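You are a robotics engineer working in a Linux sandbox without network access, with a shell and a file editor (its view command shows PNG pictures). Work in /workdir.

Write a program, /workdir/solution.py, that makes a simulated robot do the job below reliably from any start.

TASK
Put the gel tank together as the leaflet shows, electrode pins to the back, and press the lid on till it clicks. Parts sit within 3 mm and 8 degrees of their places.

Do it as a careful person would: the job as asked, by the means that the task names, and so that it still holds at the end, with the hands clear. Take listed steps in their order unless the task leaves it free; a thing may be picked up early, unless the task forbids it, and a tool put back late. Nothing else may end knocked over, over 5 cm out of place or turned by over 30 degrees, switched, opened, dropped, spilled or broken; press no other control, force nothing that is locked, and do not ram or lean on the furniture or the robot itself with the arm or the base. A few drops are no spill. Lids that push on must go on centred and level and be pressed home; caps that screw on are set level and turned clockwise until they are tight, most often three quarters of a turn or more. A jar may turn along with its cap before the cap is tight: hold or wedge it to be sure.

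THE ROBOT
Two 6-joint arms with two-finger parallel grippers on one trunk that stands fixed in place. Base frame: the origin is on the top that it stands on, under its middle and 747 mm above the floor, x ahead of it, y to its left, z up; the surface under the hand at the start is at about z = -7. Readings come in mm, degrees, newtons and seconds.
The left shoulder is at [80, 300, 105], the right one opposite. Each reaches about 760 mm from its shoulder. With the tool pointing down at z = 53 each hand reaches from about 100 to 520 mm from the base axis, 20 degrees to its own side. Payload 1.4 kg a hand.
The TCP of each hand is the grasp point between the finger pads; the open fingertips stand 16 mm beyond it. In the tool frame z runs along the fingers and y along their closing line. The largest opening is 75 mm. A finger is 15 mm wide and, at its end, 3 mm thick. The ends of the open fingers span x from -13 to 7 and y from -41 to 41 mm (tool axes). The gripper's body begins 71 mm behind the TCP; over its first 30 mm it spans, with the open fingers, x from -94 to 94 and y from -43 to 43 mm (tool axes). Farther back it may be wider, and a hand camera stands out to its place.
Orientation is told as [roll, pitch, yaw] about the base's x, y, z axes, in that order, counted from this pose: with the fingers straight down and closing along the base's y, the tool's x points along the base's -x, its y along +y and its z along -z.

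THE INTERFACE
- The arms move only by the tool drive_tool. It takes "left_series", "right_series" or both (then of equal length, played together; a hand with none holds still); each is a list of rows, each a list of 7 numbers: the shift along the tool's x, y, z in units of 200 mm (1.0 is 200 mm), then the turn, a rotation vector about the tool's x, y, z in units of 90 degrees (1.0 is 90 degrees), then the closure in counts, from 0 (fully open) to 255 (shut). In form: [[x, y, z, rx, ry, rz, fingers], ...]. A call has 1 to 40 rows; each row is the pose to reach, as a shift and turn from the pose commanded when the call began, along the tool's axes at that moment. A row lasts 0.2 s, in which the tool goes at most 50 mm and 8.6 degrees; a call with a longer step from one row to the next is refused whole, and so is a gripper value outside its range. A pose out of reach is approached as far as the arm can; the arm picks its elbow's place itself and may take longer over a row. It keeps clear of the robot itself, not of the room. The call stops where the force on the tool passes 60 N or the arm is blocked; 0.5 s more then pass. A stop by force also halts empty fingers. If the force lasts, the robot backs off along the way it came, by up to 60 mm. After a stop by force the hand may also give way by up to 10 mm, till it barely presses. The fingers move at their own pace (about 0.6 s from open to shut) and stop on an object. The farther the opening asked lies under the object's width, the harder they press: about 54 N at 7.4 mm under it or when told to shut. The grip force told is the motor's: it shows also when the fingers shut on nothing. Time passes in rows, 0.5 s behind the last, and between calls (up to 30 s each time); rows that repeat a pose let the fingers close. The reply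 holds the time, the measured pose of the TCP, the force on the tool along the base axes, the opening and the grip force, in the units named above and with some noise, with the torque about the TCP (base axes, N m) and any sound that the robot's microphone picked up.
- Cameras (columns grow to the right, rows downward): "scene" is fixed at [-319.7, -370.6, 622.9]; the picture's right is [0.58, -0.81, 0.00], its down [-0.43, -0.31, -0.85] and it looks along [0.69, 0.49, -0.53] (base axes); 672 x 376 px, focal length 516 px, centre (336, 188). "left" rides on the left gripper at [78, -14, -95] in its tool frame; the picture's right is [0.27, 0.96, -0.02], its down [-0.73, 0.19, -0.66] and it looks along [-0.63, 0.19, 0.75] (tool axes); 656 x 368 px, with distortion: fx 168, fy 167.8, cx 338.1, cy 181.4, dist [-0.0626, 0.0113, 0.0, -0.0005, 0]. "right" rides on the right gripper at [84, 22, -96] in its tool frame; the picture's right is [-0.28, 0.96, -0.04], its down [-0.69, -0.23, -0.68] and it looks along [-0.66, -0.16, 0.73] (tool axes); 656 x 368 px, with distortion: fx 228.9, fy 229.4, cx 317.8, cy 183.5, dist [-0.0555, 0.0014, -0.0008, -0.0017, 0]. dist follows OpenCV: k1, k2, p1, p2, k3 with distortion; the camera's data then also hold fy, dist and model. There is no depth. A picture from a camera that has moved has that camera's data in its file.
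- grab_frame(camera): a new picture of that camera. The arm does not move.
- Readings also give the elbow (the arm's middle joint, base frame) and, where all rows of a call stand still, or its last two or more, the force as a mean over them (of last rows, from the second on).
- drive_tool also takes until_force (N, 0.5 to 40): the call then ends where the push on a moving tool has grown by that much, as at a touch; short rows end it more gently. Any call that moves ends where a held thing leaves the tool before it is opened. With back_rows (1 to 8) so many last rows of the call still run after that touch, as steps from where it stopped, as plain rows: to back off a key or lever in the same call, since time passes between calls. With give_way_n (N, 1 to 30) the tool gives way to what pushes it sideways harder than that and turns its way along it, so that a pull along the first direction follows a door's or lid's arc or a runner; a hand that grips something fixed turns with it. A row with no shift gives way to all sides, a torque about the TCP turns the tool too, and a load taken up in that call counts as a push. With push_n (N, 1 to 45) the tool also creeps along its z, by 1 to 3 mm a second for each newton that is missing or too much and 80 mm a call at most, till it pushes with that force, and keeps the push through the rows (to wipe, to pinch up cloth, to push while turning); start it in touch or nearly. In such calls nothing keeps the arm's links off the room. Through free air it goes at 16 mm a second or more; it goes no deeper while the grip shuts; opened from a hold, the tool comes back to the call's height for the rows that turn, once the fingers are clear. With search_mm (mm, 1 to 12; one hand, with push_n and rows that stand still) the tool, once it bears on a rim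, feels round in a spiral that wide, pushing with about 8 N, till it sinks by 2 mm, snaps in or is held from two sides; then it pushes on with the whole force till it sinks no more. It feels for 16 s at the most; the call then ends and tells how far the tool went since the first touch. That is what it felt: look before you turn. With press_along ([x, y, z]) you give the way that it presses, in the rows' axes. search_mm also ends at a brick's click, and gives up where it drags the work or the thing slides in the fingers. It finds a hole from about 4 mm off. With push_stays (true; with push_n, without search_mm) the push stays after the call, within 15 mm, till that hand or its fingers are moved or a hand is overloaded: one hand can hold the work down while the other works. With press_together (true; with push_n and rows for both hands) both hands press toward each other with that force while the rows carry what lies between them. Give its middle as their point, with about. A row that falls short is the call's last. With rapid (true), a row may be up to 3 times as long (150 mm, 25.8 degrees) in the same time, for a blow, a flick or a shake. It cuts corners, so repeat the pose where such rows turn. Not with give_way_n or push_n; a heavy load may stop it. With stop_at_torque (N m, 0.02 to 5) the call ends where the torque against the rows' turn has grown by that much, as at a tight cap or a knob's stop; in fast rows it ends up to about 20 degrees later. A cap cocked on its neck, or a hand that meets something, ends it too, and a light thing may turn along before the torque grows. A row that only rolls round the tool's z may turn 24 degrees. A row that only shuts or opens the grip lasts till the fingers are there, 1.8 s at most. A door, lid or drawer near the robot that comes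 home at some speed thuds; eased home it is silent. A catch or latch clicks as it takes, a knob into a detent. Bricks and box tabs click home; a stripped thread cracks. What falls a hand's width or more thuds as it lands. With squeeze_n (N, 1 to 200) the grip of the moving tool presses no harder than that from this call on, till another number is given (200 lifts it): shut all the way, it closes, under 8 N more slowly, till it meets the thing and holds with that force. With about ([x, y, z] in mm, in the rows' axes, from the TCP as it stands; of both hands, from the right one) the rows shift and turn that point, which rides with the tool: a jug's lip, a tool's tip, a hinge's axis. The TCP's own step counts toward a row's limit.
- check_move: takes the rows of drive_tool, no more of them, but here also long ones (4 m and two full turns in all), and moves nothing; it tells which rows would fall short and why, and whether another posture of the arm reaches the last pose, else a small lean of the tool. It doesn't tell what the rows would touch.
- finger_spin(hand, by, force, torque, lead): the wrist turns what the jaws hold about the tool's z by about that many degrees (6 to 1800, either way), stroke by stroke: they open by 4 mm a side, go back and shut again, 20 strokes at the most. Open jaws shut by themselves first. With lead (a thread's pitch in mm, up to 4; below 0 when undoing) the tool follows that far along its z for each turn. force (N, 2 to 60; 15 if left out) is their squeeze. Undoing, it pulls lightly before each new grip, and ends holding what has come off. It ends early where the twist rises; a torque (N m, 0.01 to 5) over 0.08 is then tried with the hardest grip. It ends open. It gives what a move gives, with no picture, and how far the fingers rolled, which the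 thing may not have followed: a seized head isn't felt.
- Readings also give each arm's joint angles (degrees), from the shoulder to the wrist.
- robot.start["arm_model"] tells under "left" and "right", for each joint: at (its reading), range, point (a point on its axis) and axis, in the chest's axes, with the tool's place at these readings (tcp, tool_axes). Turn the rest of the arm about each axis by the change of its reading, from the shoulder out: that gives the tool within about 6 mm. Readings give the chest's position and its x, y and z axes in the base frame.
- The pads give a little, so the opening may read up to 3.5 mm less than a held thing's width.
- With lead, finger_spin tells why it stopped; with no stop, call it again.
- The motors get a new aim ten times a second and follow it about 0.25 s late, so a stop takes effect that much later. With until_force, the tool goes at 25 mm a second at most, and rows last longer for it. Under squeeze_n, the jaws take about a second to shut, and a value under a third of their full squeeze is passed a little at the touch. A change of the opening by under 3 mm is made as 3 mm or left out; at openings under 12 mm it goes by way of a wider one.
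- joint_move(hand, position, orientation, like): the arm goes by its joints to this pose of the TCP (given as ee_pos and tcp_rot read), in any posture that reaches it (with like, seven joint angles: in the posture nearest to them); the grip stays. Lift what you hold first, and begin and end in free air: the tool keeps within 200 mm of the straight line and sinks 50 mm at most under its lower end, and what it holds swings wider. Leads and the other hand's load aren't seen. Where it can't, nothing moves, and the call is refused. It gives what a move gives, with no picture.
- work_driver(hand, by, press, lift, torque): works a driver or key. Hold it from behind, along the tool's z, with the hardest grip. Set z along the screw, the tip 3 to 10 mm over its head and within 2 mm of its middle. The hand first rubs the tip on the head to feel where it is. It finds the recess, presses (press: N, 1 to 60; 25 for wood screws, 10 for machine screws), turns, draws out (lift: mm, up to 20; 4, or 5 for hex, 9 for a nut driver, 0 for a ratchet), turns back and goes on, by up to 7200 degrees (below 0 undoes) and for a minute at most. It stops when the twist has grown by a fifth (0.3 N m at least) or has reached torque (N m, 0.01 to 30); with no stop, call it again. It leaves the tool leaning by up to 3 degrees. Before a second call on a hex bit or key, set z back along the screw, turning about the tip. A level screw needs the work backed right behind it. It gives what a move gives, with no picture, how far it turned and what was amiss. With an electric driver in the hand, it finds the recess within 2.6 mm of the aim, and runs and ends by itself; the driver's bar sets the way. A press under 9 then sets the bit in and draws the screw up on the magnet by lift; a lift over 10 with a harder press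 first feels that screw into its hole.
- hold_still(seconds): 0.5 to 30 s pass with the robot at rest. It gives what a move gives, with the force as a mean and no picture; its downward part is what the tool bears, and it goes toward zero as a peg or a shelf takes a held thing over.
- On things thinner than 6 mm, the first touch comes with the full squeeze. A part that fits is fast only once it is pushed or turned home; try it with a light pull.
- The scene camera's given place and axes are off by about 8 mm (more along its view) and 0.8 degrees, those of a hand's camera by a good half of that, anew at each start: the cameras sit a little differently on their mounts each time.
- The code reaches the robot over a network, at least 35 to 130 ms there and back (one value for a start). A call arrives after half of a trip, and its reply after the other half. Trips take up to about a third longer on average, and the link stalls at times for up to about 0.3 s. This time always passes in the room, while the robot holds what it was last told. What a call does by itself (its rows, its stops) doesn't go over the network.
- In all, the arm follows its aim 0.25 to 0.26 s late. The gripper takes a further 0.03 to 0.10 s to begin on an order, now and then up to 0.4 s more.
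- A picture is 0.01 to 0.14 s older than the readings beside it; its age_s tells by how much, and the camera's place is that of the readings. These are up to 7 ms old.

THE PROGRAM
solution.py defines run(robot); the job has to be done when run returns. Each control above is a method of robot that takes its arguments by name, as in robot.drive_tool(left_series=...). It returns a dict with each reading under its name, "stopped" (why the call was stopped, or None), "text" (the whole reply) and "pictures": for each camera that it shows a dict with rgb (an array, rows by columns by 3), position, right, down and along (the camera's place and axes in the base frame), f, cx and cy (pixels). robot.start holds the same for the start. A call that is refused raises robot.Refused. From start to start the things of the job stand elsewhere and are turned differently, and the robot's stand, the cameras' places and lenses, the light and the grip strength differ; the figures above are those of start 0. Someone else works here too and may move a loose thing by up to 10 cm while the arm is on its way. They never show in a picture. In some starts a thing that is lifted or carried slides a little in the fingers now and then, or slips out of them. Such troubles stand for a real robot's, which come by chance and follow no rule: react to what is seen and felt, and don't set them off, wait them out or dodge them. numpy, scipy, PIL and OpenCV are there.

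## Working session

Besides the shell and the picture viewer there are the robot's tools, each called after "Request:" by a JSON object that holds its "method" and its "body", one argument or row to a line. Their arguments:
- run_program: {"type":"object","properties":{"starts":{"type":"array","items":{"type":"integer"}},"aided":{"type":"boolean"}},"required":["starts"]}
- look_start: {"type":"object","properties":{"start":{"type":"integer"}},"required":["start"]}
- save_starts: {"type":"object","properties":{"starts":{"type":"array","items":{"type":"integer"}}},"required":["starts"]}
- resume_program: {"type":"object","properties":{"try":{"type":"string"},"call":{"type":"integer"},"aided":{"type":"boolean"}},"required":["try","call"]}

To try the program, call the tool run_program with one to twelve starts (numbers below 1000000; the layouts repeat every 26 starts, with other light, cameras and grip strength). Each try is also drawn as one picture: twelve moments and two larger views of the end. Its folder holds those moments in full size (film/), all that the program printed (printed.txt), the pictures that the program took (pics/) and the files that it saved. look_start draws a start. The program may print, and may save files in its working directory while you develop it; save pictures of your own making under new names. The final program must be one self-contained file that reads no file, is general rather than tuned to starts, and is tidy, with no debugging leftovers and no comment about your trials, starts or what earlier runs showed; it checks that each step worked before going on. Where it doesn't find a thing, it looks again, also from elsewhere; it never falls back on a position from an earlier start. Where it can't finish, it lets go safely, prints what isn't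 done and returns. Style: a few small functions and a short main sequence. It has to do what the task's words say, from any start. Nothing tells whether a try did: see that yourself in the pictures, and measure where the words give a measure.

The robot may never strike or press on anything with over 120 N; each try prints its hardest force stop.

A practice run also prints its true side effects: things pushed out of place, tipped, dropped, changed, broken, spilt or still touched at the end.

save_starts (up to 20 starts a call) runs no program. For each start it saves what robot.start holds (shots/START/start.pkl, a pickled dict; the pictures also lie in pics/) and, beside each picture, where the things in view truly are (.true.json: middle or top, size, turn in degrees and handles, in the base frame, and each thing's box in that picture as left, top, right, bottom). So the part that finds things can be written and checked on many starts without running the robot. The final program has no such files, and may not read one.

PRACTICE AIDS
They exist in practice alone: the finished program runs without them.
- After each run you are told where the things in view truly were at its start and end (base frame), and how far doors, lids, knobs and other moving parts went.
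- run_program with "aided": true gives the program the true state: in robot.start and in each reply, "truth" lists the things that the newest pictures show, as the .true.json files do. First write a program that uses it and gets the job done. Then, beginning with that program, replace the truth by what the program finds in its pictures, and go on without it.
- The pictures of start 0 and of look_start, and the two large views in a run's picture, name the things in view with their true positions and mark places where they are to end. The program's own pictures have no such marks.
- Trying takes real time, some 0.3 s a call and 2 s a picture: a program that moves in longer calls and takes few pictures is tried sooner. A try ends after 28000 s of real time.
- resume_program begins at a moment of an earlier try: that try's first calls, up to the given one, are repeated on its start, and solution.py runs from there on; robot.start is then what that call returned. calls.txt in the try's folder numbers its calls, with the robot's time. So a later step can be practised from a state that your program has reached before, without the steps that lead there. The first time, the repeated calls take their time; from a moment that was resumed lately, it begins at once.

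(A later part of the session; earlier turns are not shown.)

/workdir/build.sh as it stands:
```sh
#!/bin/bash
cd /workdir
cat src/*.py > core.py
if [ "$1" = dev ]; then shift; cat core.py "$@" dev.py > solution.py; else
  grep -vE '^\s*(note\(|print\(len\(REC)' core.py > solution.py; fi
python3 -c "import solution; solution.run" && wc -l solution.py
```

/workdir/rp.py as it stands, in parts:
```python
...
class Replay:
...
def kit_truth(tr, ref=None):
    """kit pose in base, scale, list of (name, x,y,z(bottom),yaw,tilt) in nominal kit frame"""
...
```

Request:
{"method": "run_program", "body": {
  "starts": [13,18,4,9,20],
  "aided": true
}}

```text
start 13: the program ran to its end; ended at 1281 s after 556 calls; force stops 0; side effects: none; picture: runs/022_start13/film.png
truly, at the start (base frame, mm): black electrode middle [439.0, -189.0, 43.0], turned 97.0 degrees; gel casting tray middle [412.0, 197.0, 19.0], turned 102.0 degrees; casting gate middle [289.0, -192.0, 27.0], turned 91.0 degrees; casting gate middle [289.0, -227.0, 27.0], turned 91.0 degrees; yellow gel comb middle [312.0, 189.0, 27.0], turned 91.0 degrees; green gel comb middle [311.0, 253.0, 27.0], turned -89.0 degrees; orange gel comb middle [311.0, 221.0, 27.0], turned -89.0 degrees; gel tank lid middle [386.0, -370.0, 22.0], turned -131.0 degrees; teal lab t-shirt middle [409.0, 454.0, 42.0], its own corners (two of the hem, then the upper outer ends) [[418.0, 360.0, 2.0], [390.0, 464.0, 0.0], [539.0, 375.0, 10.0], [350.0, 384.0, -1.0]], the middle of its top edge [439.0, 564.0, 3.0], 12% lying open; gel tank middle [344.0, -39.0, 39.0], turned -89.0 degrees; gel tank kit board middle [344.0, -39.0, 15.0], turned -89.0 degrees; gel tank leaflet middle [616.0, -57.0, 131.0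], turned -91.0 degrees
truly, at the end (base frame, mm): red electrode middle [346.0, -128.0, 51.0], turned -89.0 degrees; gel casting tray middle [346.0, -39.0, 44.0], turned 91.0 degrees; casting gate middle [289.0, -192.0, 27.0], turned 91.0 degrees; casting gate middle [290.0, -227.0, 27.0], turned 91.0 degrees; gel tank lid middle [345.0, -39.0, 82.0], turned -89.0 degrees; teal lab t-shirt middle [409.0, 454.0, 42.0], its own corners (two of the hem, then the upper outer ends) [[418.0, 360.0, 2.0], [390.0, 464.0, 0.0], [539.0, 375.0, 10.0], [350.0, 384.0, -1.0]], the middle of its top edge [439.0, 564.0, 3.0], 12% lying open; gel tank middle [345.0, -39.0, 39.0], turned -89.0 degrees; gel tank kit board middle [345.0, -39.0, 15.0], turned -89.0 degrees
Trying again: DROP red electrode.
Trying again: the jaws did not get round the red electrode.
Trying again: no grip brings the red electrode to its place.
Trying again: no grip brings the red electrode to its place.
Trying again: DROP black electrode.
Trying again: the jaws did not get round the black electrode.
Trying again: DROP tray.
Trying again: DROP lid.
The tank is together and the lid has clicked.
real 2178 cpu 777

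start 18: the program ran to its end; ended at 1218 s after 574 calls; force stops 0; side effects: none; picture: runs/022_start18/film.png
truly, at the start (base frame, mm): black electrode middle [429.0, -232.0, 37.0], turned 84.0 degrees; red electrode middle [297.0, 131.0, 37.0], turned 84.0 degrees; gel casting tray middle [503.0, 260.0, 12.0], turned -98.0 degrees; casting gate middle [288.0, -199.0, 20.0], turned 84.0 degrees; casting gate middle [284.0, -235.0, 20.0], turned 84.0 degrees; yellow gel comb middle [358.0, 187.0, 21.0], turned 84.0 degrees; green gel comb middle [364.0, 252.0, 21.0], turned 84.0 degrees; orange gel comb middle [361.0, 219.0, 21.0], turned 84.0 degrees; gel tank lid middle [293.0, -357.0, 16.0], turned 157.0 degrees; teal lab t-shirt middle [486.0, 432.0, 35.0], its own corners (two of the hem, then the upper outer ends) [[484.0, 337.0, -5.0], [468.0, 444.0, -7.0], [606.0, 338.0, 3.0], [419.0, 369.0, -8.0]], the middle of its top edge [529.0, 538.0, -4.0], 12% lying open; gel tank middle [363.0, -50.0, 33.0], turned -96.0 degrees; gel tank kit board middle [363.0, -50.0, 8.0], turned -96.0 degrees; gel tank leaflet middle [626.0, -113.0, 124.0], turned -96.0 degrees
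truly, at the end (base frame, mm): black electrode middle [373.0, 41.0, 45.0], turned -96.0 degrees; red electrode middle [354.0, -141.0, 45.0], turned -96.0 degrees; gel casting tray middle [364.0, -50.0, 38.0], turned -96.0 degrees; casting gate middle [288.0, -199.0, 20.0], turned 84.0 degrees; casting gate middle [284.0, -234.0, 20.0], turned 84.0 degrees; gel tank lid middle [363.0, -50.0, 77.0], turned -96.0 degrees; teal lab t-shirt middle [486.0, 432.0, 33.0], its own corners (two of the hem, then the upper outer ends) [[484.0, 338.0, -5.0], [468.0, 444.0, -7.0], [606.0, 340.0, 3.0], [419.0, 370.0, -8.0]], the middle of its top edge [529.0, 538.0, -4.0], 12% lying open; gel tank middle [363.0, -50.0, 33.0], turned -96.0 degrees; gel tank kit board middle [363.0, -50.0, 8.0], turned -96.0 degrees
Trying again: DROP red electrode.
Trying again: DROP black electrode.
Trying again: DROP tray.
Trying again: DROP lid.
The tank is together and the lid has clicked.
real 1777 cpu 461

start 4: the program ran to its end; ended at 778 s after 382 calls; force stops 0; side effects: none; picture: runs/022_start4/film.png
truly, at the start (base frame, mm): black electrode middle [454.0, -266.0, 38.0], turned 103.0 degrees; red electrode middle [266.0, 97.0, 38.0], turned -80.0 degrees; gel casting tray middle [418.0, 155.0, 14.0], turned 38.0 degrees; casting gate middle [312.0, -244.0, 22.0], turned 96.0 degrees; casting gate middle [315.0, -279.0, 22.0], turned 96.0 degrees; yellow gel comb middle [298.0, 172.0, 22.0], turned -84.0 degrees; green gel comb middle [301.0, 140.0, 22.0], turned -84.0 degrees; orange gel comb middle [295.0, 204.0, 22.0], turned 96.0 degrees; gel tank lid middle [370.0, -372.0, 17.0], turned -179.0 degrees; teal lab t-shirt middle [375.0, 411.0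, 37.0], its own corners (two of the hem, then the upper outer ends) [[393.0, 319.0, -3.0], [355.0, 420.0, -5.0], [512.0, 344.0, 5.0], [323.0, 337.0, -6.0]], the middle of its top edge [396.0, 524.0, -2.0], 12% lying open; gel tank middle [354.0, -86.0, 34.0], turned -84.0 degrees; gel tank kit board middle [354.0, -86.0, 10.0], turned -84.0 degrees; gel tank leaflet middle [622.0, -58.0, 126.0], turned -84.0 degrees
truly, at the end (base frame, mm): black electrode middle [345.0, 4.0, 46.0], turned -85.0 degrees; red electrode middle [363.0, -175.0, 46.0], turned -84.0 degrees; gel casting tray middle [354.0, -86.0, 39.0], turned -84.0 degrees; casting gate middle [312.0, -244.0, 22.0], turned 96.0 degrees; casting gate middle [315.0, -279.0, 22.0], turned 96.0 degrees; yellow gel comb middle [298.0, 172.0, 22.0], turned -84.0 degrees; green gel comb middle [301.0, 140.0, 22.0], turned -84.0 degrees; orange gel comb middle [295.0, 204.0, 22.0], turned 96.0 degrees; gel tank lid middle [354.0, -86.0, 78.0], turned -84.0 degrees; teal lab t-shirt middle [375.0, 411.0, 37.0], its own corners (two of the hem, then the upper outer ends) [[393.0, 319.0, -3.0], [355.0, 420.0, -5.0], [512.0, 344.0, 5.0], [323.0, 337.0, -6.0]], the middle of its top edge [396.0, 524.0, -2.0], 12% lying open; gel tank middle [354.0, -86.0, 34.0], turned -84.0 degrees; gel tank kit board middle [354.0, -86.0, 10.0], turned -84.0 degrees
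Trying again: DROP red electrode.
Trying again: the right arm was stopped: stopped in row 8 (right hand): the held thing left the tool; the commanded pose is now the measured one.
Trying again: DROP tray.
Trying again: DROP lid.
The tank is together and the lid has clicked.
real 1302 cpu 332

start 9: the program ran to its end; ended at 757 s after 356 calls; force stops 0; side effects: none; picture: runs/022_start9/film.png
truly, at the start (base frame, mm): black electrode middle [264.0, 84.0, 45.0], turned -91.0 degrees; red electrode middle [432.0, -260.0, 45.0], turned 89.0 degrees; gel casting tray middle [446.0, 214.0, 20.0], turned 37.0 degrees; casting gate middle [289.0, -242.0, 28.0], turned 90.0 degrees; casting gate middle [289.0, -278.0, 28.0], turned -90.0 degrees; yellow gel comb middle [318.0, 177.0, 29.0], turned -90.0 degrees; green gel comb middle [318.0, 210.0, 29.0], turned 90.0 degrees; orange gel comb middle [318.0, 145.0, 29.0], turned -90.0 degrees; gel tank lid middle [396.0, -411.0, 22.0], turned -176.0 degrees; teal lab t-shirt middle [419.0, 404.0, 43.0], its own corners (two of the hem, then the upper outer ends) [[428.0, 310.0, 3.0], [400.0, 415.0, 1.0], [548.0, 324.0, 11.0], [360.0, 335.0, 1.0]], the middle of its top edge [451.0, 514.0, 4.0], 12% lying open; gel tank middle [348.0, -88.0, 41.0], turned -90.0 degrees; gel tank kit board middle [348.0, -88.0, 16.0], turned -90.0 degrees; gel tank leaflet middle [618.0, -87.0, 132.0], turned -90.0 degrees
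truly, at the end (base frame, mm): black electrode middle [348.0, 3.0, 53.0], turned -90.0 degrees; red electrode middle [349.0, -178.0, 53.0], turned -90.0 degrees; gel casting tray middle [348.0, -88.0, 46.0], turned -90.0 degrees; casting gate middle [289.0, -242.0, 28.0], turned 90.0 degrees; casting gate middle [290.0, -278.0, 28.0], turned -90.0 degrees; yellow gel comb middle [318.0, 177.0, 29.0], turned -90.0 degrees; green gel comb middle [318.0, 210.0, 29.0], turned 90.0 degrees; orange gel comb middle [318.0, 145.0, 29.0], turned -90.0 degrees; gel tank lid middle [348.0, -87.0, 85.0], turned -90.0 degrees; teal lab t-shirt middle [419.0, 404.0, 43.0], its own corners (two of the hem, then the upper outer ends) [[428.0, 311.0, 4.0], [400.0, 415.0, 1.0], [548.0, 324.0, 12.0], [360.0, 335.0, 1.0]], the middle of its top edge [451.0, 514.0, 4.0], 12% lying open; gel tank middle [348.0, -87.0, 41.0], turned -90.0 degrees; gel tank kit board middle [348.0, -88.0, 16.0], turned -90.0 degrees
Trying again: DROP red electrode.
Trying again: DROP black electrode.
Trying again: DROP tray.
Trying again: DROP lid.
The tank is together and the lid has clicked.
real 1222 cpu 323

start 20: the program ran to its end; ended at 965 s after 479 calls; force stops 0; side effects: none; picture: runs/022_start20/film.png
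truly, at the start (base frame, mm): black electrode middle [430.0, -250.0, 38.0], turned 84.0 degrees; red electrode middle [298.0, 106.0, 38.0], turned 84.0 degrees; gel casting tray middle [538.0, 206.0, 14.0], turned -62.0 degrees; casting gate middle [291.0, -218.0, 22.0], turned 84.0 degrees; casting gate middle [287.0, -253.0, 22.0], turned 84.0 degrees; yellow gel comb middle [364.0, 225.0, 22.0], turned 84.0 degrees; green gel comb middle [358.0, 161.0, 22.0], turned 84.0 degrees; orange gel comb middle [361.0, 193.0, 22.0], turned 84.0 degrees; gel tank lid middle [343.0, -452.0, 14.0], turned 47.0 degrees; teal lab t-shirt middle [485.0, 411.0, 37.0], its own corners (two of the hem, then the upper outer ends) [[483.0, 317.0, -3.0], [467.0, 423.0, -5.0], [605.0, 318.0, 5.0], [418.0, 348.0, -6.0]], the middle of its top edge [527.0, 517.0, -2.0], 12% lying open; gel tank middle [364.0, -72.0, 34.0], turned -96.0 degrees; gel tank kit board middle [364.0, -72.0, 10.0], turned -96.0 degrees; gel tank leaflet middle [633.0, -93.0, 126.0], turned -94.0 degrees
truly, at the end (base frame, mm): red electrode middle [356.0, -161.0, 46.0], turned -96.0 degrees; gel casting tray middle [365.0, -72.0, 39.0], turned -96.0 degrees; casting gate middle [291.0, -218.0, 22.0], turned 84.0 degrees; casting gate middle [287.0, -253.0, 22.0], turned 84.0 degrees; yellow gel comb middle [364.0, 225.0, 22.0], turned 84.0 degrees; gel tank lid middle [364.0, -72.0, 78.0], turned -95.0 degrees; teal lab t-shirt middle [485.0, 411.0, 37.0], its own corners (two of the hem, then the upper outer ends) [[483.0, 317.0, -3.0], [467.0, 423.0, -5.0], [605.0, 318.0, 5.0], [418.0, 348.0, -6.0]], the middle of its top edge [527.0, 517.0, -2.0], 12% lying open; gel tank middle [364.0, -72.0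, 34.0], turned -96.0 degrees; gel tank kit board middle [364.0, -72.0, 10.0], turned -96.0 degrees
Trying again: DROP red electrode.
Trying again: DROP black electrode.
Trying again: DROP tray.
Trying again: DROP lid.
The tank is together and the lid has clicked.
real 1530 cpu 423
```

```bash
cd /workdir && python3 - <<'E'
from rp import *
for s in (13,20,18):
    R=Replay(f'022_start{s}'); last={}
    for i,(n,k,r) in enumerate(R.log):
        if r.get('truth'):
            for t in kit_truth(r['truth'],R.start['truth'])[2]: last[t[0]]=(i,np.round(t[1:]).tolist())
    print(s,len(R.log),{k:v for k,v in last.items() if 'black' in k or 'comb' in k})
    print('  peak force', max(norm(r[a+'_wrist_force']) for n,k,r in R.log if n=='drive_tool' for a in ('left','right')).round())
E
./build.sh && mkdir -p keep/src023 && cp src/*.py keep/src023/ && cp solution.py keep/solution023.py; awk 'length>100' solution.py; grep -n -E "note\(|REC|pickle|DROP|truth" solution.py; diff keep/solution020.py solution.py
```

```text
13 556 {'black electrode': (555, [-92.0, 2.0, 8.0, 0.0, 0.0]), 'yellow gel comb': (555, [-237.0, -29.0, 5.0, -180.0, 0.0]), 'green gel comb': (555, [-303.0, -29.0, 5.0, 0.0, 0.0]), 'orange gel comb': (555, [-270.0, -29.0, 5.0, 0.0, 0.0])}
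  peak force 35.0
20 479 {'black electrode': (478, [-93.0, -0.0, 8.0, 0.0, 0.0]), 'yellow gel comb': (478, [-303.0, -32.0, 5.0, -180.0, 0.0]), 'green gel comb': (478, [-237.0, -31.0, 5.0, -180.0, 0.0]), 'orange gel comb': (478, [-270.0, -31.0, 5.0, -180.0, 0.0])}
  peak force 21.0
18 574 {'black electrode': (573, [-92.0, 0.0, 8.0, 0.0, 0.0]), 'yellow gel comb': (573, [-237.0, -30.0, 6.0, -180.0, 0.0]), 'green gel comb': (573, [-303.0, -31.0, 6.0, -180.0, 0.0]), 'orange gel comb': (573, [-269.0, -30.0, 6.0, -180.0, 0.0])}
  peak force 31.0
1455 solution.py
198c198
<     """The gripper in its tool frame: wedge-shaped fingers, body, wrist and camera."""
---
>     """The gripper in its tool frame: wedge-shaped fingers, body, heel, wrist and camera."""
207c207
<     body = box(46, max(50, opening / 2 + 23), -110, -66, -34)
---
>     body, heel = box(46, max(50, opening / 2 + 23), -110, -66, -34), box(17, 30, -110, -71, -97)
209c209
<     return Shape(fingers + body, unseen=tips + wrist + camera, bevel=0)
---
>     return Shape(fingers + body, unseen=tips + heel + wrist + camera, bevel=0)
720c720
<     frames = [*pose(z=size[2] * 0.65, rz=(0, 90)), pose(z=size[2] / 2, rx=90)]
---
>     frames = [*pose(z=size[2] - 11, rz=(0, 90)), pose(z=size[2] / 2, rx=90)]
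722c722
<              for frame in frames for lean in range(0, 360, 15) for flip in (0, 180)]
---
>              for frame in frames for lean in range(0, 360, 9) for flip in (0, 180)]
1131c1131
<     where wrist or camera would meet the board or the robot."""
---
>     where heel, wrist or camera would meet the board or the robot."""
1135c1135
<     bulk = np.insert(np.vstack(hand_shape(WIDEST).corners[-2:]), 3, 1, axis=1).T
---
>     bulk = np.insert(np.vstack(hand_shape(WIDEST).corners[-3:]), 3, 1, axis=1).T
```

Request:
{"method": "run_program", "body": {
  "starts": [104,106,107,109,110,112,114,115,116,121,126,129]
}}

```text
start 104: the program ran to its end; ended at 851 s after 491 calls; force stops 0; side effects: none; picture: runs/023_start104/film.png
truly, at the start (base frame, mm): black electrode middle [440.0, -9.0, 38.0], turned 87.0 degrees; red electrode middle [300.0, 321.0, 38.0], turned 83.0 degrees; gel casting tray middle [559.0, 408.0, 11.0], turned 102.0 degrees; casting gate middle [288.0, -1.0, 21.0], turned 83.0 degrees; casting gate middle [284.0, -35.0, 21.0], turned 83.0 degrees; yellow gel comb middle [360.0, 374.0, 22.0], turned 83.0 degrees; green gel comb middle [367.0, 437.0, 22.0], turned -97.0 degrees; orange gel comb middle [363.0, 406.0, 22.0], turned 83.0 degrees; gel tank lid middle [342.0, -177.0, 17.0], turned 30.0 degrees; gel tank middle [363.0, 143.0, 34.0], turned -97.0 degrees; gel tank kit board middle [363.0, 143.0, 9.0], turned -97.0 degrees; gel tank leaflet middle [635.0, 91.0, 126.0], turned -97.0 degrees; teal lab t-shirt middle [491.0, 624.0, 37.0], its own corners (two of the hem, then the upper outer ends) [[488.0, 530.0, -4.0], [473.0, 636.0, -5.0], [609.0, 529.0, 5.0], [423.0, 562.0, -6.0]], the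 middle of its top edge [535.0, 730.0, -3.0], 12% lying open
truly, at the end (base frame, mm): black electrode middle [373.0, 232.0, 45.0], turned -97.0 degrees; red electrode middle [353.0, 55.0, 45.0], turned -97.0 degrees; gel casting tray middle [364.0, 143.0, 38.0], turned -96.0 degrees; casting gate middle [358.0, 93.0, 46.0], turned 83.0 degrees; casting gate middle [369.0, 193.0, 46.0], turned 84.0 degrees; yellow gel comb middle [367.0, 168.0, 47.0], turned 83.0 degrees; green gel comb middle [363.0, 143.0, 47.0], turned -96.0 degrees; orange gel comb middle [361.0, 118.0, 47.0], turned 83.0 degrees; gel tank lid middle [363.0, 144.0, 77.0], turned -96.0 degrees; gel tank middle [363.0, 144.0, 34.0], turned -96.0 degrees; gel tank kit board middle [363.0, 144.0, 9.0], turned -97.0 degrees; teal lab t-shirt middle [491.0, 624.0, 37.0], its own corners (two of the hem, then the upper outer ends) [[488.0, 530.0, -4.0], [473.0, 636.0, -5.0], [609.0, 529.0, 5.0], [423.0, 562.0, -6.0]], the middle of its top edge [535.0, 730.0, -3.0], 12% lying open
The tank is together and the lid has clicked.

start 106: the program ran to its end; ended at 722 s after 422 calls; force stops 0; side effects: none; picture: runs/023_start106/film.png
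truly, at the start (base frame, mm): black electrode middle [416.0, -298.0, 43.0], turned 89.0 degrees; red electrode middle [260.0, 45.0, 43.0], turned 89.0 degrees; gel casting tray middle [505.0, 154.0, 18.0], turned -126.0 degrees; casting gate middle [276.0, -277.0, 27.0], turned 89.0 degrees; casting gate middle [275.0, -312.0, 27.0], turned 89.0 degrees; yellow gel comb middle [315.0, 104.0, 27.0], turned -91.0 degrees; green gel comb middle [316.0, 168.0, 27.0], turned 89.0 degrees; orange gel comb middle [316.0, 136.0, 27.0], turned -91.0 degrees; gel tank lid middle [374.0, -498.0, 19.0], turned -132.0 degrees; teal lab t-shirt middle [423.0, 363.0, 42.0], its own corners (two of the hem, then the upper outer ends) [[429.0, 269.0, 2.0], [404.0, 374.0, 0.0], [550.0, 279.0, 10.0], [362.0, 296.0, -1.0]], the middle of its top edge [458.0, 473.0, 3.0], 12% lying open; gel tank middle [338.0, -127.0, 39.0], turned -91.0 degrees; gel tank kit board middle [338.0, -127.0, 15.0], turned -91.0 degrees; gel tank leaflet middle [608.0, -134.0, 131.0], turned -91.0 degrees
truly, at the end (base frame, mm): black electrode middle [341.0, -37.0, 51.0], turned -91.0 degrees; red electrode middle [336.0, -216.0, 51.0], turned -92.0 degrees; gel casting tray middle [338.0, -126.0, 44.0], turned 89.0 degrees; casting gate middle [339.0, -76.0, 52.0], turned 89.0 degrees; casting gate middle [337.0, -177.0, 52.0], turned 89.0 degrees; yellow gel comb middle [338.0, -101.0, 53.0], turned -92.0 degrees; green gel comb middle [338.0, -126.0, 53.0], turned 89.0 degrees; orange gel comb middle [337.0, -151.0, 53.0], turned 89.0 degrees; gel tank lid middle [338.0, -127.0, 82.0], turned -91.0 degrees; teal lab t-shirt middle [423.0, 363.0, 42.0], its own corners (two of the hem, then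 the upper outer ends) [[429.0, 269.0, 2.0], [404.0, 374.0, 0.0], [550.0, 279.0, 10.0], [362.0, 296.0, -1.0]], the middle of its top edge [458.0, 473.0, 3.0], 12% lying open; gel tank middle [338.0, -127.0, 39.0], turned -91.0 degrees; gel tank kit board middle [338.0, -127.0, 15.0], turned -91.0 degrees
The tank is together and the lid has clicked.

start 107: the program ran to its end; ended at 638 s after 378 calls; force stops 0; side effects: none; picture: runs/023_start107/film.png
truly, at the start (base frame, mm): black electrode middle [258.0, 0.0, 39.0], turned 84.0 degrees; red electrode middle [417.0, -325.0, 39.0], turned 88.0 degrees; gel casting tray middle [437.0, 129.0, 14.0], turned 154.0 degrees; casting gate middle [274.0, -302.0, 22.0], turned 88.0 degrees; casting gate middle [272.0, -338.0, 22.0], turned 88.0 degrees; yellow gel comb middle [316.0, 88.0, 23.0], turned 88.0 degrees; green gel comb middle [318.0, 154.0, 23.0], turned -92.0 degrees; orange gel comb middle [317.0, 121.0, 23.0], turned -92.0 degrees; gel tank lid middle [340.0, -506.0, 15.0], turned -10.0 degrees; teal lab t-shirt middle [427.0, 341.0, 36.0], its own corners (two of the hem, then the upper outer ends) [[432.0, 247.0, -3.0], [408.0, 352.0, -5.0], [553.0, 256.0, 5.0], [365.0, 274.0, -6.0]], the middle of its top edge [462.0, 450.0, -3.0], 12% lying open; gel tank middle [338.0, -148.0, 35.0], turned -92.0 degrees; gel tank kit board middle [338.0, -148.0, 10.0], turned -92.0 degrees; gel tank leaflet middle [614.0, -194.0, 126.0], turned -92.0 degrees
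truly, at the end (base frame, mm): black electrode middle [341.0, -57.0, 47.0], turned -92.0 degrees; red electrode middle [335.0, -240.0, 47.0], turned -92.0 degrees; gel casting tray middle [338.0, -148.0, 40.0], turned 88.0 degrees; casting gate middle [340.0, -96.0, 48.0], turned 88.0 degrees; casting gate middle [336.0, -199.0, 48.0], turned 88.0 degrees; yellow gel comb middle [339.0, -122.0, 49.0], turned 88.0 degrees; green gel comb middle [338.0, -148.0, 49.0], turned 88.0 degrees; orange gel comb middle [337.0, -173.0, 49.0], turned -92.0 degrees; gel tank lid middle [338.0, -148.0, 79.0], turned -92.0 degrees; teal lab t-shirt middle [427.0, 341.0, 36.0], its own corners (two of the hem, then the upper outer ends) [[432.0, 247.0, -3.0], [408.0, 352.0, -5.0], [553.0, 257.0, 5.0], [365.0, 275.0, -6.0]], the middle of its top edge [462.0, 450.0, -3.0], 12% lying open; gel tank middle [338.0, -148.0, 35.0], turned -92.0 degrees; gel tank kit board middle [338.0, -148.0, 10.0], turned -92.0 degrees
The tank is together and the lid has clicked.

start 109: the program ran to its end; ended at 671 s after 398 calls; force stops 0; side effects: none; picture: runs/023_start109/film.png
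truly, at the start (base frame, mm): black electrode middle [249.0, 37.0, 45.0], turned 90.0 degrees; red electrode middle [418.0, -289.0, 45.0], turned 86.0 degrees; gel casting tray middle [486.0, 143.0, 20.0], turned -131.0 degrees; casting gate middle [273.0, -293.0, 29.0], turned 90.0 degrees; casting gate middle [273.0, -328.0, 29.0], turned 90.0 degrees; yellow gel comb middle [303.0, 98.0, 29.0], turned 90.0 degrees; green gel comb middle [303.0, 130.0, 29.0], turned 90.0 degrees; orange gel comb middle [303.0, 163.0, 29.0], turned 90.0 degrees; gel tank lid middle [318.0, -447.0, 24.0], turned 29.0 degrees; teal lab t-shirt middle [406.0, 355.0, 42.0], its own corners (two of the hem, then the upper outer ends) [[414.0, 261.0, 3.0], [387.0, 365.0, 1.0], [535.0, 274.0, 12.0], [346.0, 286.0, 1.0]], the middle of its top edge [438.0, 465.0, 4.0], 12% lying open; gel tank middle [333.0, -137.0, 41.0], turned -90.0 degrees; gel tank kit board middle [333.0, -137.0, 16.0], turned -90.0 degrees; gel tank leaflet middle [603.0, -152.0, 132.0], turned -91.0 degrees
truly, at the end (base frame, mm): black electrode middle [333.0, -46.0, 53.0], turned -90.0 degrees; red electrode middle [332.0, -229.0, 53.0], turned -90.0 degrees; gel casting tray middle [333.0, -138.0, 46.0], turned 90.0 degrees; casting gate middle [333.0, -86.0, 54.0], turned 90.0 degrees; casting gate middle [333.0, -189.0, 54.0], turned 90.0 degrees; yellow gel comb middle [333.0, -112.0, 55.0], turned 89.0 degrees; green gel comb middle [333.0, -138.0, 55.0], turned 90.0 degrees; orange gel comb middle [333.0, -164.0, 55.0], turned 90.0 degrees; gel tank lid middle [333.0, -138.0, 86.0], turned -90.0 degrees; teal lab t-shirt middle [406.0, 355.0, 43.0], its own corners (two of the hem, then the upper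 outer ends) [[414.0, 261.0, 3.0], [387.0, 365.0, 1.0], [535.0, 274.0, 12.0], [346.0, 286.0, 1.0]], the middle of its top edge [438.0, 465.0, 4.0], 12% lying open; gel tank middle [333.0, -138.0, 41.0], turned -90.0 degrees; gel tank kit board middle [333.0, -137.0, 16.0], turned -90.0 degrees
The tank is together and the lid has clicked.

start 110: the program ran to its end; ended at 606 s after 369 calls; force stops 0; side effects: none; picture: runs/023_start110/film.png
truly, at the start (base frame, mm): black electrode middle [277.0, 153.0, 40.0], turned -95.0 degrees; red electrode middle [423.0, -215.0, 40.0], turned -92.0 degrees; gel casting tray middle [444.0, 199.0, 15.0], turned 70.0 degrees; casting gate middle [281.0, -226.0, 23.0], turned 88.0 degrees; yellow gel comb middle [328.0, 192.0, 24.0], turned 88.0 degrees; green gel comb middle [331.0, 256.0, 24.0], turned 88.0 degrees; orange gel comb middle [330.0, 224.0, 24.0], turned 88.0 degrees; gel tank lid middle [365.0, -409.0, 16.0], turned -130.0 degrees; teal lab t-shirt middle [441.0, 448.0, 39.0], its own corners (two of the hem, then the upper outer ends) [[445.0, 354.0, -2.0], [423.0, 459.0, -4.0], [566.0, 362.0, 7.0], [378.0, 382.0, -4.0]], the middle of its top edge [478.0, 557.0, -1.0], 12% lying open; gel tank middle [348.0, -40.0, 36.0], turned -92.0 degrees; gel tank kit board middle [348.0, -40.0, 12.0], turned -92.0 degrees; gel tank leaflet middle [619.0, -53.0, 128.0], turned -94.0 degrees
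truly, at the end (base frame, mm): black electrode middle [351.0, 49.0, 48.0], turned -93.0 degrees; red electrode middle [343.0, -130.0, 48.0], turned -92.0 degrees; gel casting tray middle [348.0, -40.0, 41.0], turned -92.0 degrees; casting gate middle [346.0, -91.0, 49.0], turned 88.0 degrees; casting gate middle [350.0, 11.0, 49.0], turned 88.0 degrees; yellow gel comb middle [348.0, -15.0, 53.0], turned 88.0 degrees; green gel comb middle [347.0, -40.0, 53.0], turned 88.0 degrees; orange gel comb middle [347.0, -65.0, 49.0], turned 88.0 degrees; gel tank lid middle [348.0, -40.0, 79.0], turned -92.0 degrees; teal lab t-shirt middle [441.0, 448.0, 39.0], its own corners (two of the hem, then the upper outer ends) [[445.0, 354.0, -2.0], [423.0, 459.0, -4.0], [566.0, 362.0, 7.0], [378.0, 382.0, -4.0]], the middle of its top edge [478.0, 557.0, -1.0], 12% lying open; gel tank middle [348.0, -40.0, 36.0], turned -92.0 degrees; gel tank kit board middle [348.0, -40.0, 12.0], turned -92.0 degrees
The tank is together and the lid has clicked.

start 112: the program ran to its end; ended at 791 s after 437 calls; force stops 0; side effects: none; picture: runs/023_start112/film.png
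truly, at the start (base frame, mm): black electrode middle [416.0, -259.0, 43.0], turned 83.0 degrees; red electrode middle [292.0, 88.0, 43.0], turned 72.0 degrees; gel casting tray middle [538.0, 234.0, 20.0], turned -150.0 degrees; casting gate middle [279.0, -190.0, 23.0], turned 84.0 degrees; casting gate middle [279.0, -244.0, 27.0], turned 83.0 degrees; yellow gel comb middle [358.0, 192.0, 28.0], turned -97.0 degrees; green gel comb middle [354.0, 160.0, 28.0], turned -97.0 degrees; orange gel comb middle [361.0, 223.0, 28.0], turned 83.0 degrees; gel tank lid middle [327.0, -344.0, 23.0], turned 174.0 degrees; teal lab t-shirt middle [485.0, 413.0, 43.0], its own corners (two of the hem, then the upper outer ends) [[482.0, 319.0, 3.0], [467.0, 426.0, 1.0], [604.0, 318.0, 11.0], [418.0, 352.0, 1.0]], the middle of its top edge [529.0, 519.0, 4.0], 12% lying open; gel tank middle [357.0, -67.0, 40.0], turned -97.0 degrees; gel tank kit board middle [357.0, -67.0, 16.0], turned -97.0 degrees; gel tank leaflet middle [625.0, -102.0, 132.0], turned -98.0 degrees
truly, at the end (base frame, mm): black electrode middle [367.0, 20.0, 51.0], turned -97.0 degrees; red electrode middle [347.0, -154.0, 51.0], turned -97.0 degrees; gel casting tray middle [356.0, -68.0, 44.0], turned 83.0 degrees; casting gate middle [362.0, -18.0, 52.0], turned 84.0 degrees; casting gate middle [351.0, -117.0, 52.0], turned 84.0 degrees; yellow gel comb middle [359.0, -43.0, 53.0], turned -97.0 degrees; green gel comb middle [356.0, -68.0, 53.0], turned -97.0 degrees; orange gel comb middle [354.0, -92.0, 53.0], turned 83.0 degrees; gel tank lid middle [357.0, -67.0, 82.0], turned -97.0 degrees; teal lab t-shirt middle [485.0, 413.0, 43.0], its own corners (two of the hem, then the upper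 outer ends) [[482.0, 319.0, 3.0], [467.0, 426.0, 1.0], [604.0, 318.0, 11.0], [418.0, 352.0, 1.0]], the middle of its top edge [529.0, 519.0, 4.0], 12% lying open; gel tank middle [357.0, -67.0, 40.0], turned -97.0 degrees; gel tank kit board middle [357.0, -67.0, 16.0], turned -97.0 degrees
Trying again: the lid is not where it was.
The tank is together and the lid has clicked.

start 114: the program ran to its end; ended at 861 s after 487 calls; force stops 0; side effects: none; picture: runs/023_start114/film.png
truly, at the start (base frame, mm): black electrode middle [264.0, 115.0, 38.0], turned 88.0 degrees; red electrode middle [468.0, -182.0, 38.0], turned 97.0 degrees; gel casting tray middle [463.0, 280.0, 14.0], turned 143.0 degrees; casting gate middle [325.0, -181.0, 22.0], turned 97.0 degrees; casting gate middle [329.0, -216.0, 22.0], turned 97.0 degrees; yellow gel comb middle [300.0, 268.0, 22.0], turned 97.0 degrees; green gel comb middle [304.0, 236.0, 22.0], turned 97.0 degrees; orange gel comb middle [308.0, 204.0, 22.0], turned 97.0 degrees; gel tank lid middle [396.0, -339.0, 17.0], turned -5.0 degrees; teal lab t-shirt middle [378.0, 475.0, 37.0], its own corners (two of the hem, then the upper outer ends) [[397.0, 383.0, -3.0], [358.0, 483.0, -5.0], [515.0, 410.0, 5.0], [327.0, 399.0, -6.0]], the middle of its top edge [396.0, 588.0, -2.0], 12% lying open; gel tank middle [365.0, -22.0, 34.0], turned -83.0 degrees; gel tank kit board middle [365.0, -22.0, 10.0], turned -83.0 degrees; gel tank leaflet middle [633.0, 10.0, 126.0], turned -83.0 degrees
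truly, at the end (base frame, mm): black electrode middle [354.0, 67.0, 46.0], turned -83.0 degrees; red electrode middle [376.0, -111.0, 46.0], turned -83.0 degrees; gel casting tray middle [365.0, -22.0, 39.0], turned 97.0 degrees; casting gate middle [371.0, -72.0, 47.0], turned 97.0 degrees; casting gate middle [359.0, 29.0, 47.0], turned 97.0 degrees; yellow gel comb middle [363.0, 4.0, 48.0], turned 97.0 degrees; green gel comb middle [364.0, -22.0, 51.0], turned 97.0 degrees; orange gel comb middle [369.0, -47.0, 48.0], turned 97.0 degrees; gel tank lid middle [365.0, -22.0, 78.0], turned -83.0 degrees; teal lab t-shirt middle [377.0, 475.0, 35.0], its own corners (two of the hem, then the upper outer ends) [[397.0, 383.0, -3.0], [357.0, 483.0, -5.0], [515.0, 411.0, 5.0], [327.0, 400.0, -6.0]], the middle of its top edge [396.0, 588.0, -2.0], 12% lying open; gel tank middle [365.0, -22.0, 34.0], turned -83.0 degrees; gel tank kit board middle [365.0, -22.0, 10.0], turned -83.0 degrees
Trying again: the right arm was stopped: stopped in row 13 (right hand): the held thing left the tool; the commanded pose is now the measured one.
The tank is together and the lid has clicked.

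start 115: the program ran to its end; ended at 1036 s after 356 calls; force stops 0; side effects: none; picture: runs/023_start115/film.png
truly, at the start (base frame, mm): black electrode middle [260.0, 132.0, 38.0], turned -90.0 degrees; red electrode middle [421.0, -190.0, 38.0], turned 91.0 degrees; gel casting tray middle [455.0, 283.0, 15.0], turned -156.0 degrees; casting gate middle [298.0, -156.0, 19.0], turned -90.0 degrees; casting gate middle [287.0, -208.0, 23.0], turned 91.0 degrees; yellow gel comb middle [310.0, 220.0, 23.0], turned -89.0 degrees; green gel comb middle [310.0, 250.0, 23.0], turned -89.0 degrees; orange gel comb middle [311.0, 189.0, 23.0], turned -89.0 degrees; gel tank lid middle [398.0, -381.0, 16.0], turned -27.0 degrees; teal lab t-shirt middle [408.0, 464.0, 39.0], its own corners (two of the hem, then the upper outer ends) [[417.0, 370.0, -1.0], [389.0, 474.0, -3.0], [538.0, 384.0, 8.0], [349.0, 394.0, -3.0]], the middle of its top edge [439.0, 574.0, 0.0], 12% lying open; gel tank middle [340.0, -29.0, 35.0], turned -89.0 degrees; gel tank kit board middle [340.0, -29.0, 11.0], turned -89.0 degrees; gel tank leaflet middle [605.0, -41.0, 128.0], turned -88.0 degrees
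truly, at the end (base frame, mm): red electrode middle [341.0, -114.0, 46.0], turned -90.0 degrees; gel casting tray middle [341.0, -29.0, 39.0], turned 91.0 degrees; casting gate middle [357.0, 220.0, 6.0], turned 178.0 degrees; casting gate middle [287.0, -208.0, 23.0], turned 91.0 degrees; yellow gel comb middle [310.0, 220.0, 23.0], turned -89.0 degrees; green gel comb middle [310.0, 250.0, 23.0], turned -89.0 degrees; orange gel comb middle [311.0, 189.0, 23.0], turned -89.0 degrees; gel tank lid middle [398.0, -381.0, 16.0], turned -27.0 degrees; teal lab t-shirt middle [408.0, 464.0, 39.0], its own corners (two of the hem, then the upper outer ends) [[417.0, 370.0, -1.0], [389.0, 474.0, -3.0], [538.0, 384.0, 8.0], [349.0, 394.0, -3.0]], the middle of its top edge [439.0, 574.0, 0.0], 12% lying open; gel tank middle [341.0, -29.0, 35.0], turned -89.0 degrees; gel tank kit board middle [340.0, -29.0, 11.0], turned -89.0 degrees
Trying again: the gate is not where it was.
Trying again: no grip brings the gate to its place.
Trying again: no grip brings the gate to its place.
Trying again: no grip brings the gate to its place.
Trying again: no grip brings the gate to its place.
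Trying again: no grip brings the gate to its place.
Trying again: no grip brings the gate to its place.
Trying again: no grip brings the gate to its place.
Trying again: no grip brings the gate to its place.
Trying again: no grip brings the gate to its place.
Trying again: no grip brings the gate to its place.
Trying again: no grip brings the gate to its place.
Trying again: no grip brings the gate to its place.
Trying again: no grip brings the gate to its place.
Stopped: the gate is not in its place. Not done: gate, gate, comb, comb, comb, lid, pressing the lid on.

start 116: the program ran to its end; ended at 701 s after 421 calls; force stops 0; side effects: none; picture: runs/023_start116/film.png
truly, at the start (base frame, mm): black electrode middle [426.0, -297.0, 43.0], turned 86.0 degrees; red electrode middle [283.0, 62.0, 43.0], turned 86.0 degrees; gel casting tray middle [504.0, 193.0, 18.0], turned -147.0 degrees; casting gate middle [284.0, -269.0, 26.0], turned 86.0 degrees; casting gate middle [281.0, -305.0, 26.0], turned 86.0 degrees; yellow gel comb middle [342.0, 119.0, 27.0], turned 86.0 degrees; green gel comb middle [344.0, 151.0, 27.0], turned 86.0 degrees; orange gel comb middle [347.0, 184.0, 27.0], turned 86.0 degrees; gel tank lid middle [321.0, -463.0, 20.0], turned 4.0 degrees; teal lab t-shirt middle [463.0, 367.0, 41.0], its own corners (two of the hem, then the upper outer ends) [[464.0, 273.0, 1.0], [445.0, 379.0, -1.0], [585.0, 278.0, 9.0], [398.0, 303.0, -2.0]], the middle of its top edge [503.0, 475.0, 1.0], 12% lying open; gel tank middle [355.0, -118.0, 39.0], turned -94.0 degrees; gel tank kit board middle [355.0, -118.0, 14.0], turned -94.0 degrees; gel tank leaflet middle [624.0, -138.0, 130.0], turned -94.0 degrees
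truly, at the end (base frame, mm): black electrode middle [361.0, -27.0, 51.0], turned -94.0 degrees; red electrode middle [348.0, -209.0, 51.0], turned -94.0 degrees; gel casting tray middle [355.0, -117.0, 44.0], turned 86.0 degrees; casting gate middle [351.0, -169.0, 52.0], turned 86.0 degrees; casting gate middle [359.0, -66.0, 52.0], turned 86.0 degrees; yellow gel comb middle [357.0, -92.0, 52.0], turned 87.0 degrees; green gel comb middle [355.0, -117.0, 52.0], turned 87.0 degrees; orange gel comb middle [353.0, -143.0, 52.0], turned 86.0 degrees; gel tank lid middle [355.0, -118.0, 83.0], turned -94.0 degrees; teal lab t-shirt middle [463.0, 367.0, 41.0], its own corners (two of the hem, then the upper outer ends) [[464.0, 273.0, 1.0], [445.0, 379.0, -1.0], [585.0, 278.0, 9.0], [398.0, 303.0, -2.0]], the middle of its top edge [503.0, 475.0, 1.0], 12% lying open; gel tank middle [355.0, -118.0, 39.0], turned -94.0 degrees; gel tank kit board middle [354.0, -118.0, 14.0], turned -94.0 degrees
The tank is together and the lid has clicked.

start 121: the program ran to its end; ended at 694 s after 407 calls; force stops 0; side effects: none; picture: runs/023_start121/film.png
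truly, at the start (base frame, mm): black electrode middle [446.0, -165.0, 40.0], turned 91.0 degrees; gel casting tray middle [464.0, 283.0, 17.0], turned -30.0 degrees; casting gate middle [309.0, -149.0, 24.0], turned 91.0 degrees; casting gate middle [296.0, -209.0, 20.0], turned 86.0 degrees; yellow gel comb middle [334.0, 221.0, 25.0], turned 91.0 degrees; green gel comb middle [333.0, 283.0, 25.0], turned 91.0 degrees; orange gel comb middle [334.0, 252.0, 25.0], turned 91.0 degrees; gel tank lid middle [365.0, -297.0, 20.0], turned -4.0 degrees; teal lab t-shirt middle [432.0, 491.0, 41.0], its own corners (two of the hem, then the upper outer ends) [[441.0, 398.0, 0.0], [413.0, 502.0, -2.0], [562.0, 412.0, 9.0], [373.0, 422.0, -2.0]], the middle of its top edge [463.0, 602.0, 1.0], 12% lying open; gel tank middle [364.0, -1.0, 36.0], turned -89.0 degrees; gel tank kit board middle [364.0, -1.0, 13.0], turned -89.0 degrees; gel tank leaflet middle [629.0, -59.0, 130.0], turned -89.0 degrees
truly, at the end (base frame, mm): black electrode middle [364.0, 85.0, 48.0], turned -89.0 degrees; red electrode middle [366.0, -87.0, 48.0], turned -90.0 degrees; gel casting tray middle [364.0, -1.0, 41.0], turned -90.0 degrees; casting gate middle [364.0, -50.0, 49.0], turned 90.0 degrees; casting gate middle [364.0, 47.0, 49.0], turned -90.0 degrees; yellow gel comb middle [364.0, 23.0, 49.0], turned 90.0 degrees; green gel comb middle [364.0, -1.0, 49.0], turned 90.0 degrees; orange gel comb middle [364.0, -26.0, 49.0], turned 91.0 degrees; gel tank lid middle [364.0, -1.0, 78.0], turned -89.0 degrees; teal lab t-shirt middle [432.0, 491.0, 41.0], its own corners (two of the hem, then the upper outer ends) [[441.0, 398.0, 0.0], [413.0, 502.0, -2.0], [562.0, 412.0, 9.0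], [373.0, 422.0, -2.0]], the middle of its top edge [463.0, 602.0, 1.0], 12% lying open; gel tank middle [364.0, -1.0, 36.0], turned -89.0 degrees; gel tank kit board middle [364.0, -1.0, 13.0], turned -89.0 degrees
The tank is together and the lid has clicked.

start 126: the program ran to its end; ended at 671 s after 387 calls; force stops 0; side effects: none; picture: runs/023_start126/film.png
truly, at the start (base frame, mm): black electrode middle [283.0, 167.0, 44.0], turned -90.0 degrees; red electrode middle [460.0, -157.0, 44.0], turned -91.0 degrees; gel casting tray middle [486.0, 241.0, 19.0], turned 169.0 degrees; casting gate middle [309.0, -161.0, 27.0], turned 90.0 degrees; casting gate middle [310.0, -196.0, 27.0], turned 90.0 degrees; yellow gel comb middle [337.0, 228.0, 28.0], turned 90.0 degrees; green gel comb middle [337.0, 294.0, 28.0], turned -90.0 degrees; orange gel comb middle [337.0, 261.0, 28.0], turned 90.0 degrees; gel tank lid middle [381.0, -261.0, 22.0], turned 6.0 degrees; teal lab t-shirt middle [438.0, 487.0, 42.0], its own corners (two of the hem, then the upper outer ends) [[447.0, 393.0, 2.0], [419.0, 497.0, 0.0], [567.0, 407.0, 10.0], [379.0, 418.0, -1.0]], the middle of its top edge [470.0, 597.0, 3.0], 12% lying open; gel tank middle [368.0, -5.0, 40.0], turned -90.0 degrees; gel tank kit board middle [368.0, -5.0, 15.0], turned -90.0 degrees; gel tank leaflet middle [637.0, -17.0, 131.0], turned -90.0 degrees
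truly, at the end (base frame, mm): black electrode middle [368.0, 85.0, 52.0], turned -90.0 degrees; red electrode middle [369.0, -96.0, 52.0], turned -90.0 degrees; gel casting tray middle [368.0, -5.0, 45.0], turned 90.0 degrees; casting gate middle [368.0, 47.0, 53.0], turned 91.0 degrees; casting gate middle [368.0, -56.0, 53.0], turned 91.0 degrees; yellow gel comb middle [368.0, 21.0, 53.0], turned 90.0 degrees; green gel comb middle [369.0, -5.0, 53.0], turned -89.0 degrees; orange gel comb middle [369.0, -30.0, 53.0], turned 91.0 degrees; gel tank lid middle [369.0, -5.0, 84.0], turned -90.0 degrees; teal lab t-shirt middle [438.0, 487.0, 42.0], its own corners (two of the hem, then the upper outer ends) [[447.0, 393.0, 2.0], [419.0, 497.0, 0.0], [567.0, 407.0, 10.0], [379.0, 418.0, -1.0]], the middle of its top edge [470.0, 597.0, 3.0], 12% lying open; gel tank middle [369.0, -5.0, 40.0], turned -90.0 degrees
The tank is together and the lid has clicked.

start 129: the program ran to its end; ended at 789 s after 447 calls; force stops 0; side effects: none; picture: runs/023_start129/film.png
truly, at the start (base frame, mm): black electrode middle [458.0, -162.0, 37.0], turned 95.0 degrees; red electrode middle [289.0, 155.0, 37.0], turned 87.0 degrees; gel casting tray middle [451.0, 302.0, 13.0], turned 116.0 degrees; casting gate middle [305.0, -112.0, 17.0], turned 78.0 degrees; casting gate middle [325.0, -164.0, 21.0], turned 92.0 degrees; yellow gel comb middle [335.0, 277.0, 22.0], turned 92.0 degrees; green gel comb middle [333.0, 308.0, 22.0], turned 92.0 degrees; orange gel comb middle [336.0, 245.0, 22.0], turned 92.0 degrees; gel tank lid middle [372.0, -264.0, 17.0], turned -178.0 degrees; teal lab t-shirt middle [425.0, 516.0, 37.0], its own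 corners (two of the hem, then the upper outer ends) [[437.0, 423.0, -3.0], [406.0, 526.0, -5.0], [557.0, 442.0, 5.0], [369.0, 445.0, -6.0]], the middle of its top edge [452.0, 628.0, -2.0], 12% lying open; gel tank middle [374.0, 22.0, 33.0], turned -88.0 degrees; gel tank kit board middle [374.0, 22.0, 9.0], turned -88.0 degrees; gel tank leaflet middle [644.0, 34.0, 126.0], turned -88.0 degrees
truly, at the end (base frame, mm): black electrode middle [371.0, 109.0, 45.0], turned -88.0 degrees; red electrode middle [378.0, -65.0, 45.0], turned -88.0 degrees; gel casting tray middle [374.0, 22.0, 38.0], turned 92.0 degrees; casting gate middle [372.0, 71.0, 46.0], turned 93.0 degrees; casting gate middle [376.0, -27.0, 46.0], turned 92.0 degrees; yellow gel comb middle [373.0, 46.0, 46.0], turned 92.0 degrees; green gel comb middle [374.0, 22.0, 46.0], turned 93.0 degrees; orange gel comb middle [375.0, -3.0, 46.0], turned 93.0 degrees; gel tank lid middle [374.0, 22.0, 76.0], turned -88.0 degrees; teal lab t-shirt middle [425.0, 516.0, 37.0], its own corners (two of the hem, then the upper outer ends) [[437.0, 423.0, -3.0], [406.0, 526.0, -5.0], [557.0, 442.0, 5.0], [369.0, 445.0, -6.0]], the middle of its top edge [452.0, 628.0, -2.0], 12% lying open; gel tank middle [374.0, 22.0, 33.0], turned -88.0 degrees; gel tank kit board middle [374.0, 22.0, 9.0], turned -88.0 degrees
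The tank is together and the lid has clicked.
```

```bash
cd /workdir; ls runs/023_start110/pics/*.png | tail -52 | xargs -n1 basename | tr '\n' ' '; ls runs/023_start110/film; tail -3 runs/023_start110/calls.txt
```

```text
238_right.png 247_right.png 248_right.png 252_left.png 256_left.png 259_left.png 262_left.png 265_left.png 267_left.png 269_left.png 271_left.png 281_left.png 282_left.png 284_left.png 288_left.png 291_left.png 293_left.png 297_left.png 299_left.png 301_left.png 303_left.png 305_left.png 307_left.png 309_left.png 319_left.png 320_left.png 322_left.png 326_left.png 330_left.png 332_left.png 335_left.png 337_left.png 339_left.png 341_left.png 343_left.png 345_left.png 355_left.png 356_left.png 359_right.png 363_right.png 367_right.png 369_right.png 372_right.png 374_right.png 376_right.png 378_right.png 380_right.png 390_right.png 392_right.png 396_right.png 399_right.png 410_right.png 00_0s.png
01_29s.png
02_65s.png
03_98s.png
04_128s.png
05_173s.png
06_214s.png
07_270s.png
08_337s.png
09_419s.png
10_517s.png
11_606s.png
367 600.8 s drive_tool
368 600.8 s grab_frame
369 605.9 s drive_tool
```

View /workdir/runs/023_start110/film.png

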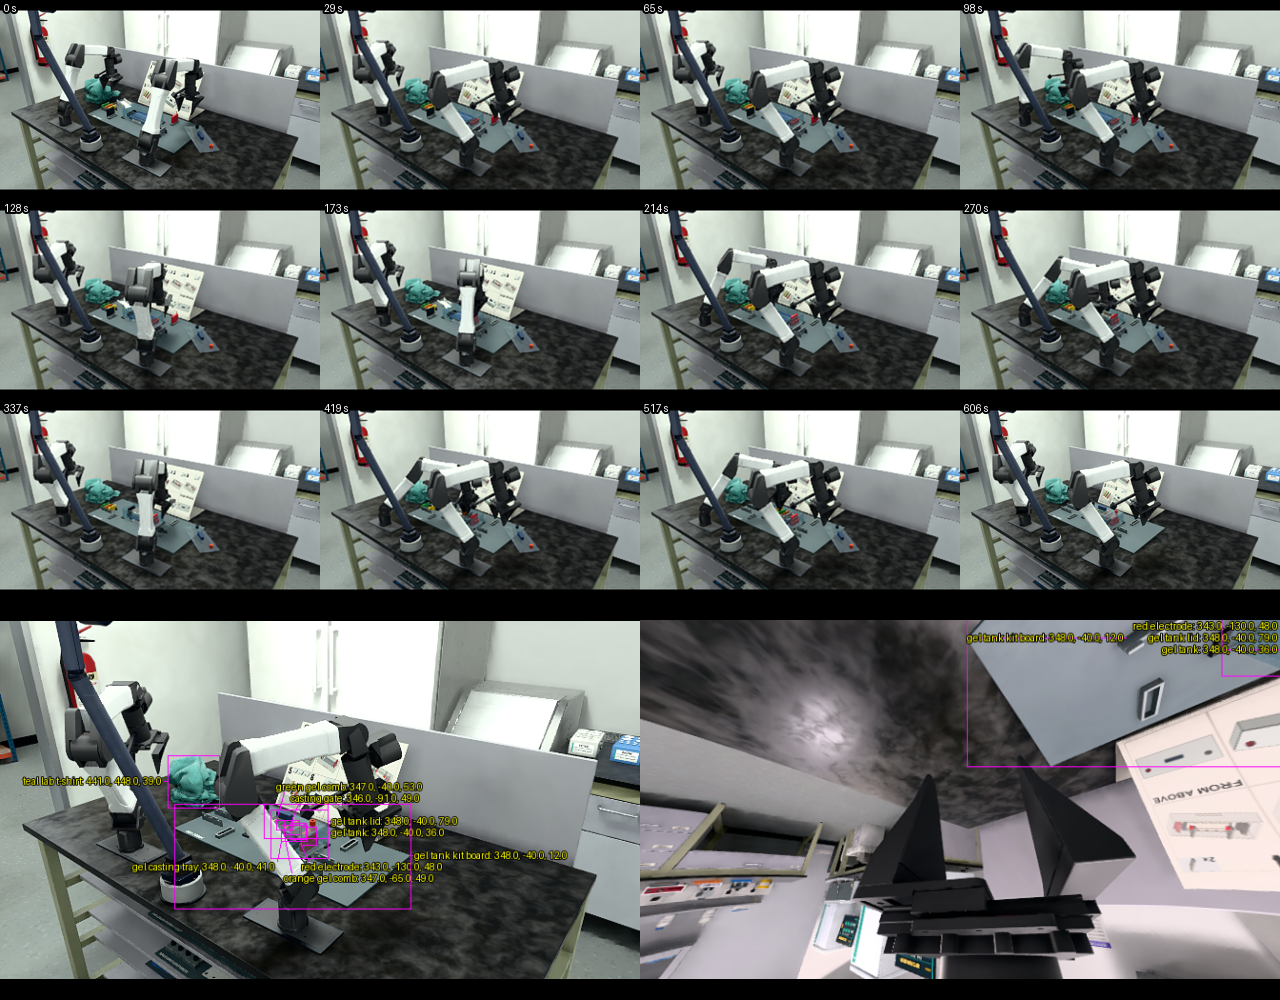

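```bash
cd /workdir && python3 - <<'E'
import cv2,numpy as np
ims=[cv2.resize(cv2.imread(f'runs/023_start110/pics/{n}.png')[60:280,170:500],None,fx=2,fy=2,interpolation=cv2.INTER_CUBIC) for n in ('282_left','320_left','345_left','356_left')]
cv2.imwrite('/tmp/l.png',np.vstack([np.hstack(ims[:2]),np.hstack(ims[2:])]))
E
grep -c grab runs/023_start110/calls.txt; ls runs/023_start110/pics/*.png | wc -l; sed -n '283,326p' runs/023_start110/calls.txt | awk '{printf "%s%s ",$1,substr($4,1,1)}'
```

```text
127
130
283d 284g 285d 286d 287d 288g 289d 290d 291g 292d 293g 294d 295d 296g 297d 298g 299d 300g 301d 302g 303d 304g 305d 306g 307d 308d 309d 310d 311d 312d 313d 314d 315g 316g 317d 318d 319g 320d 321d 322d 323g 324d 325d 326g 
```

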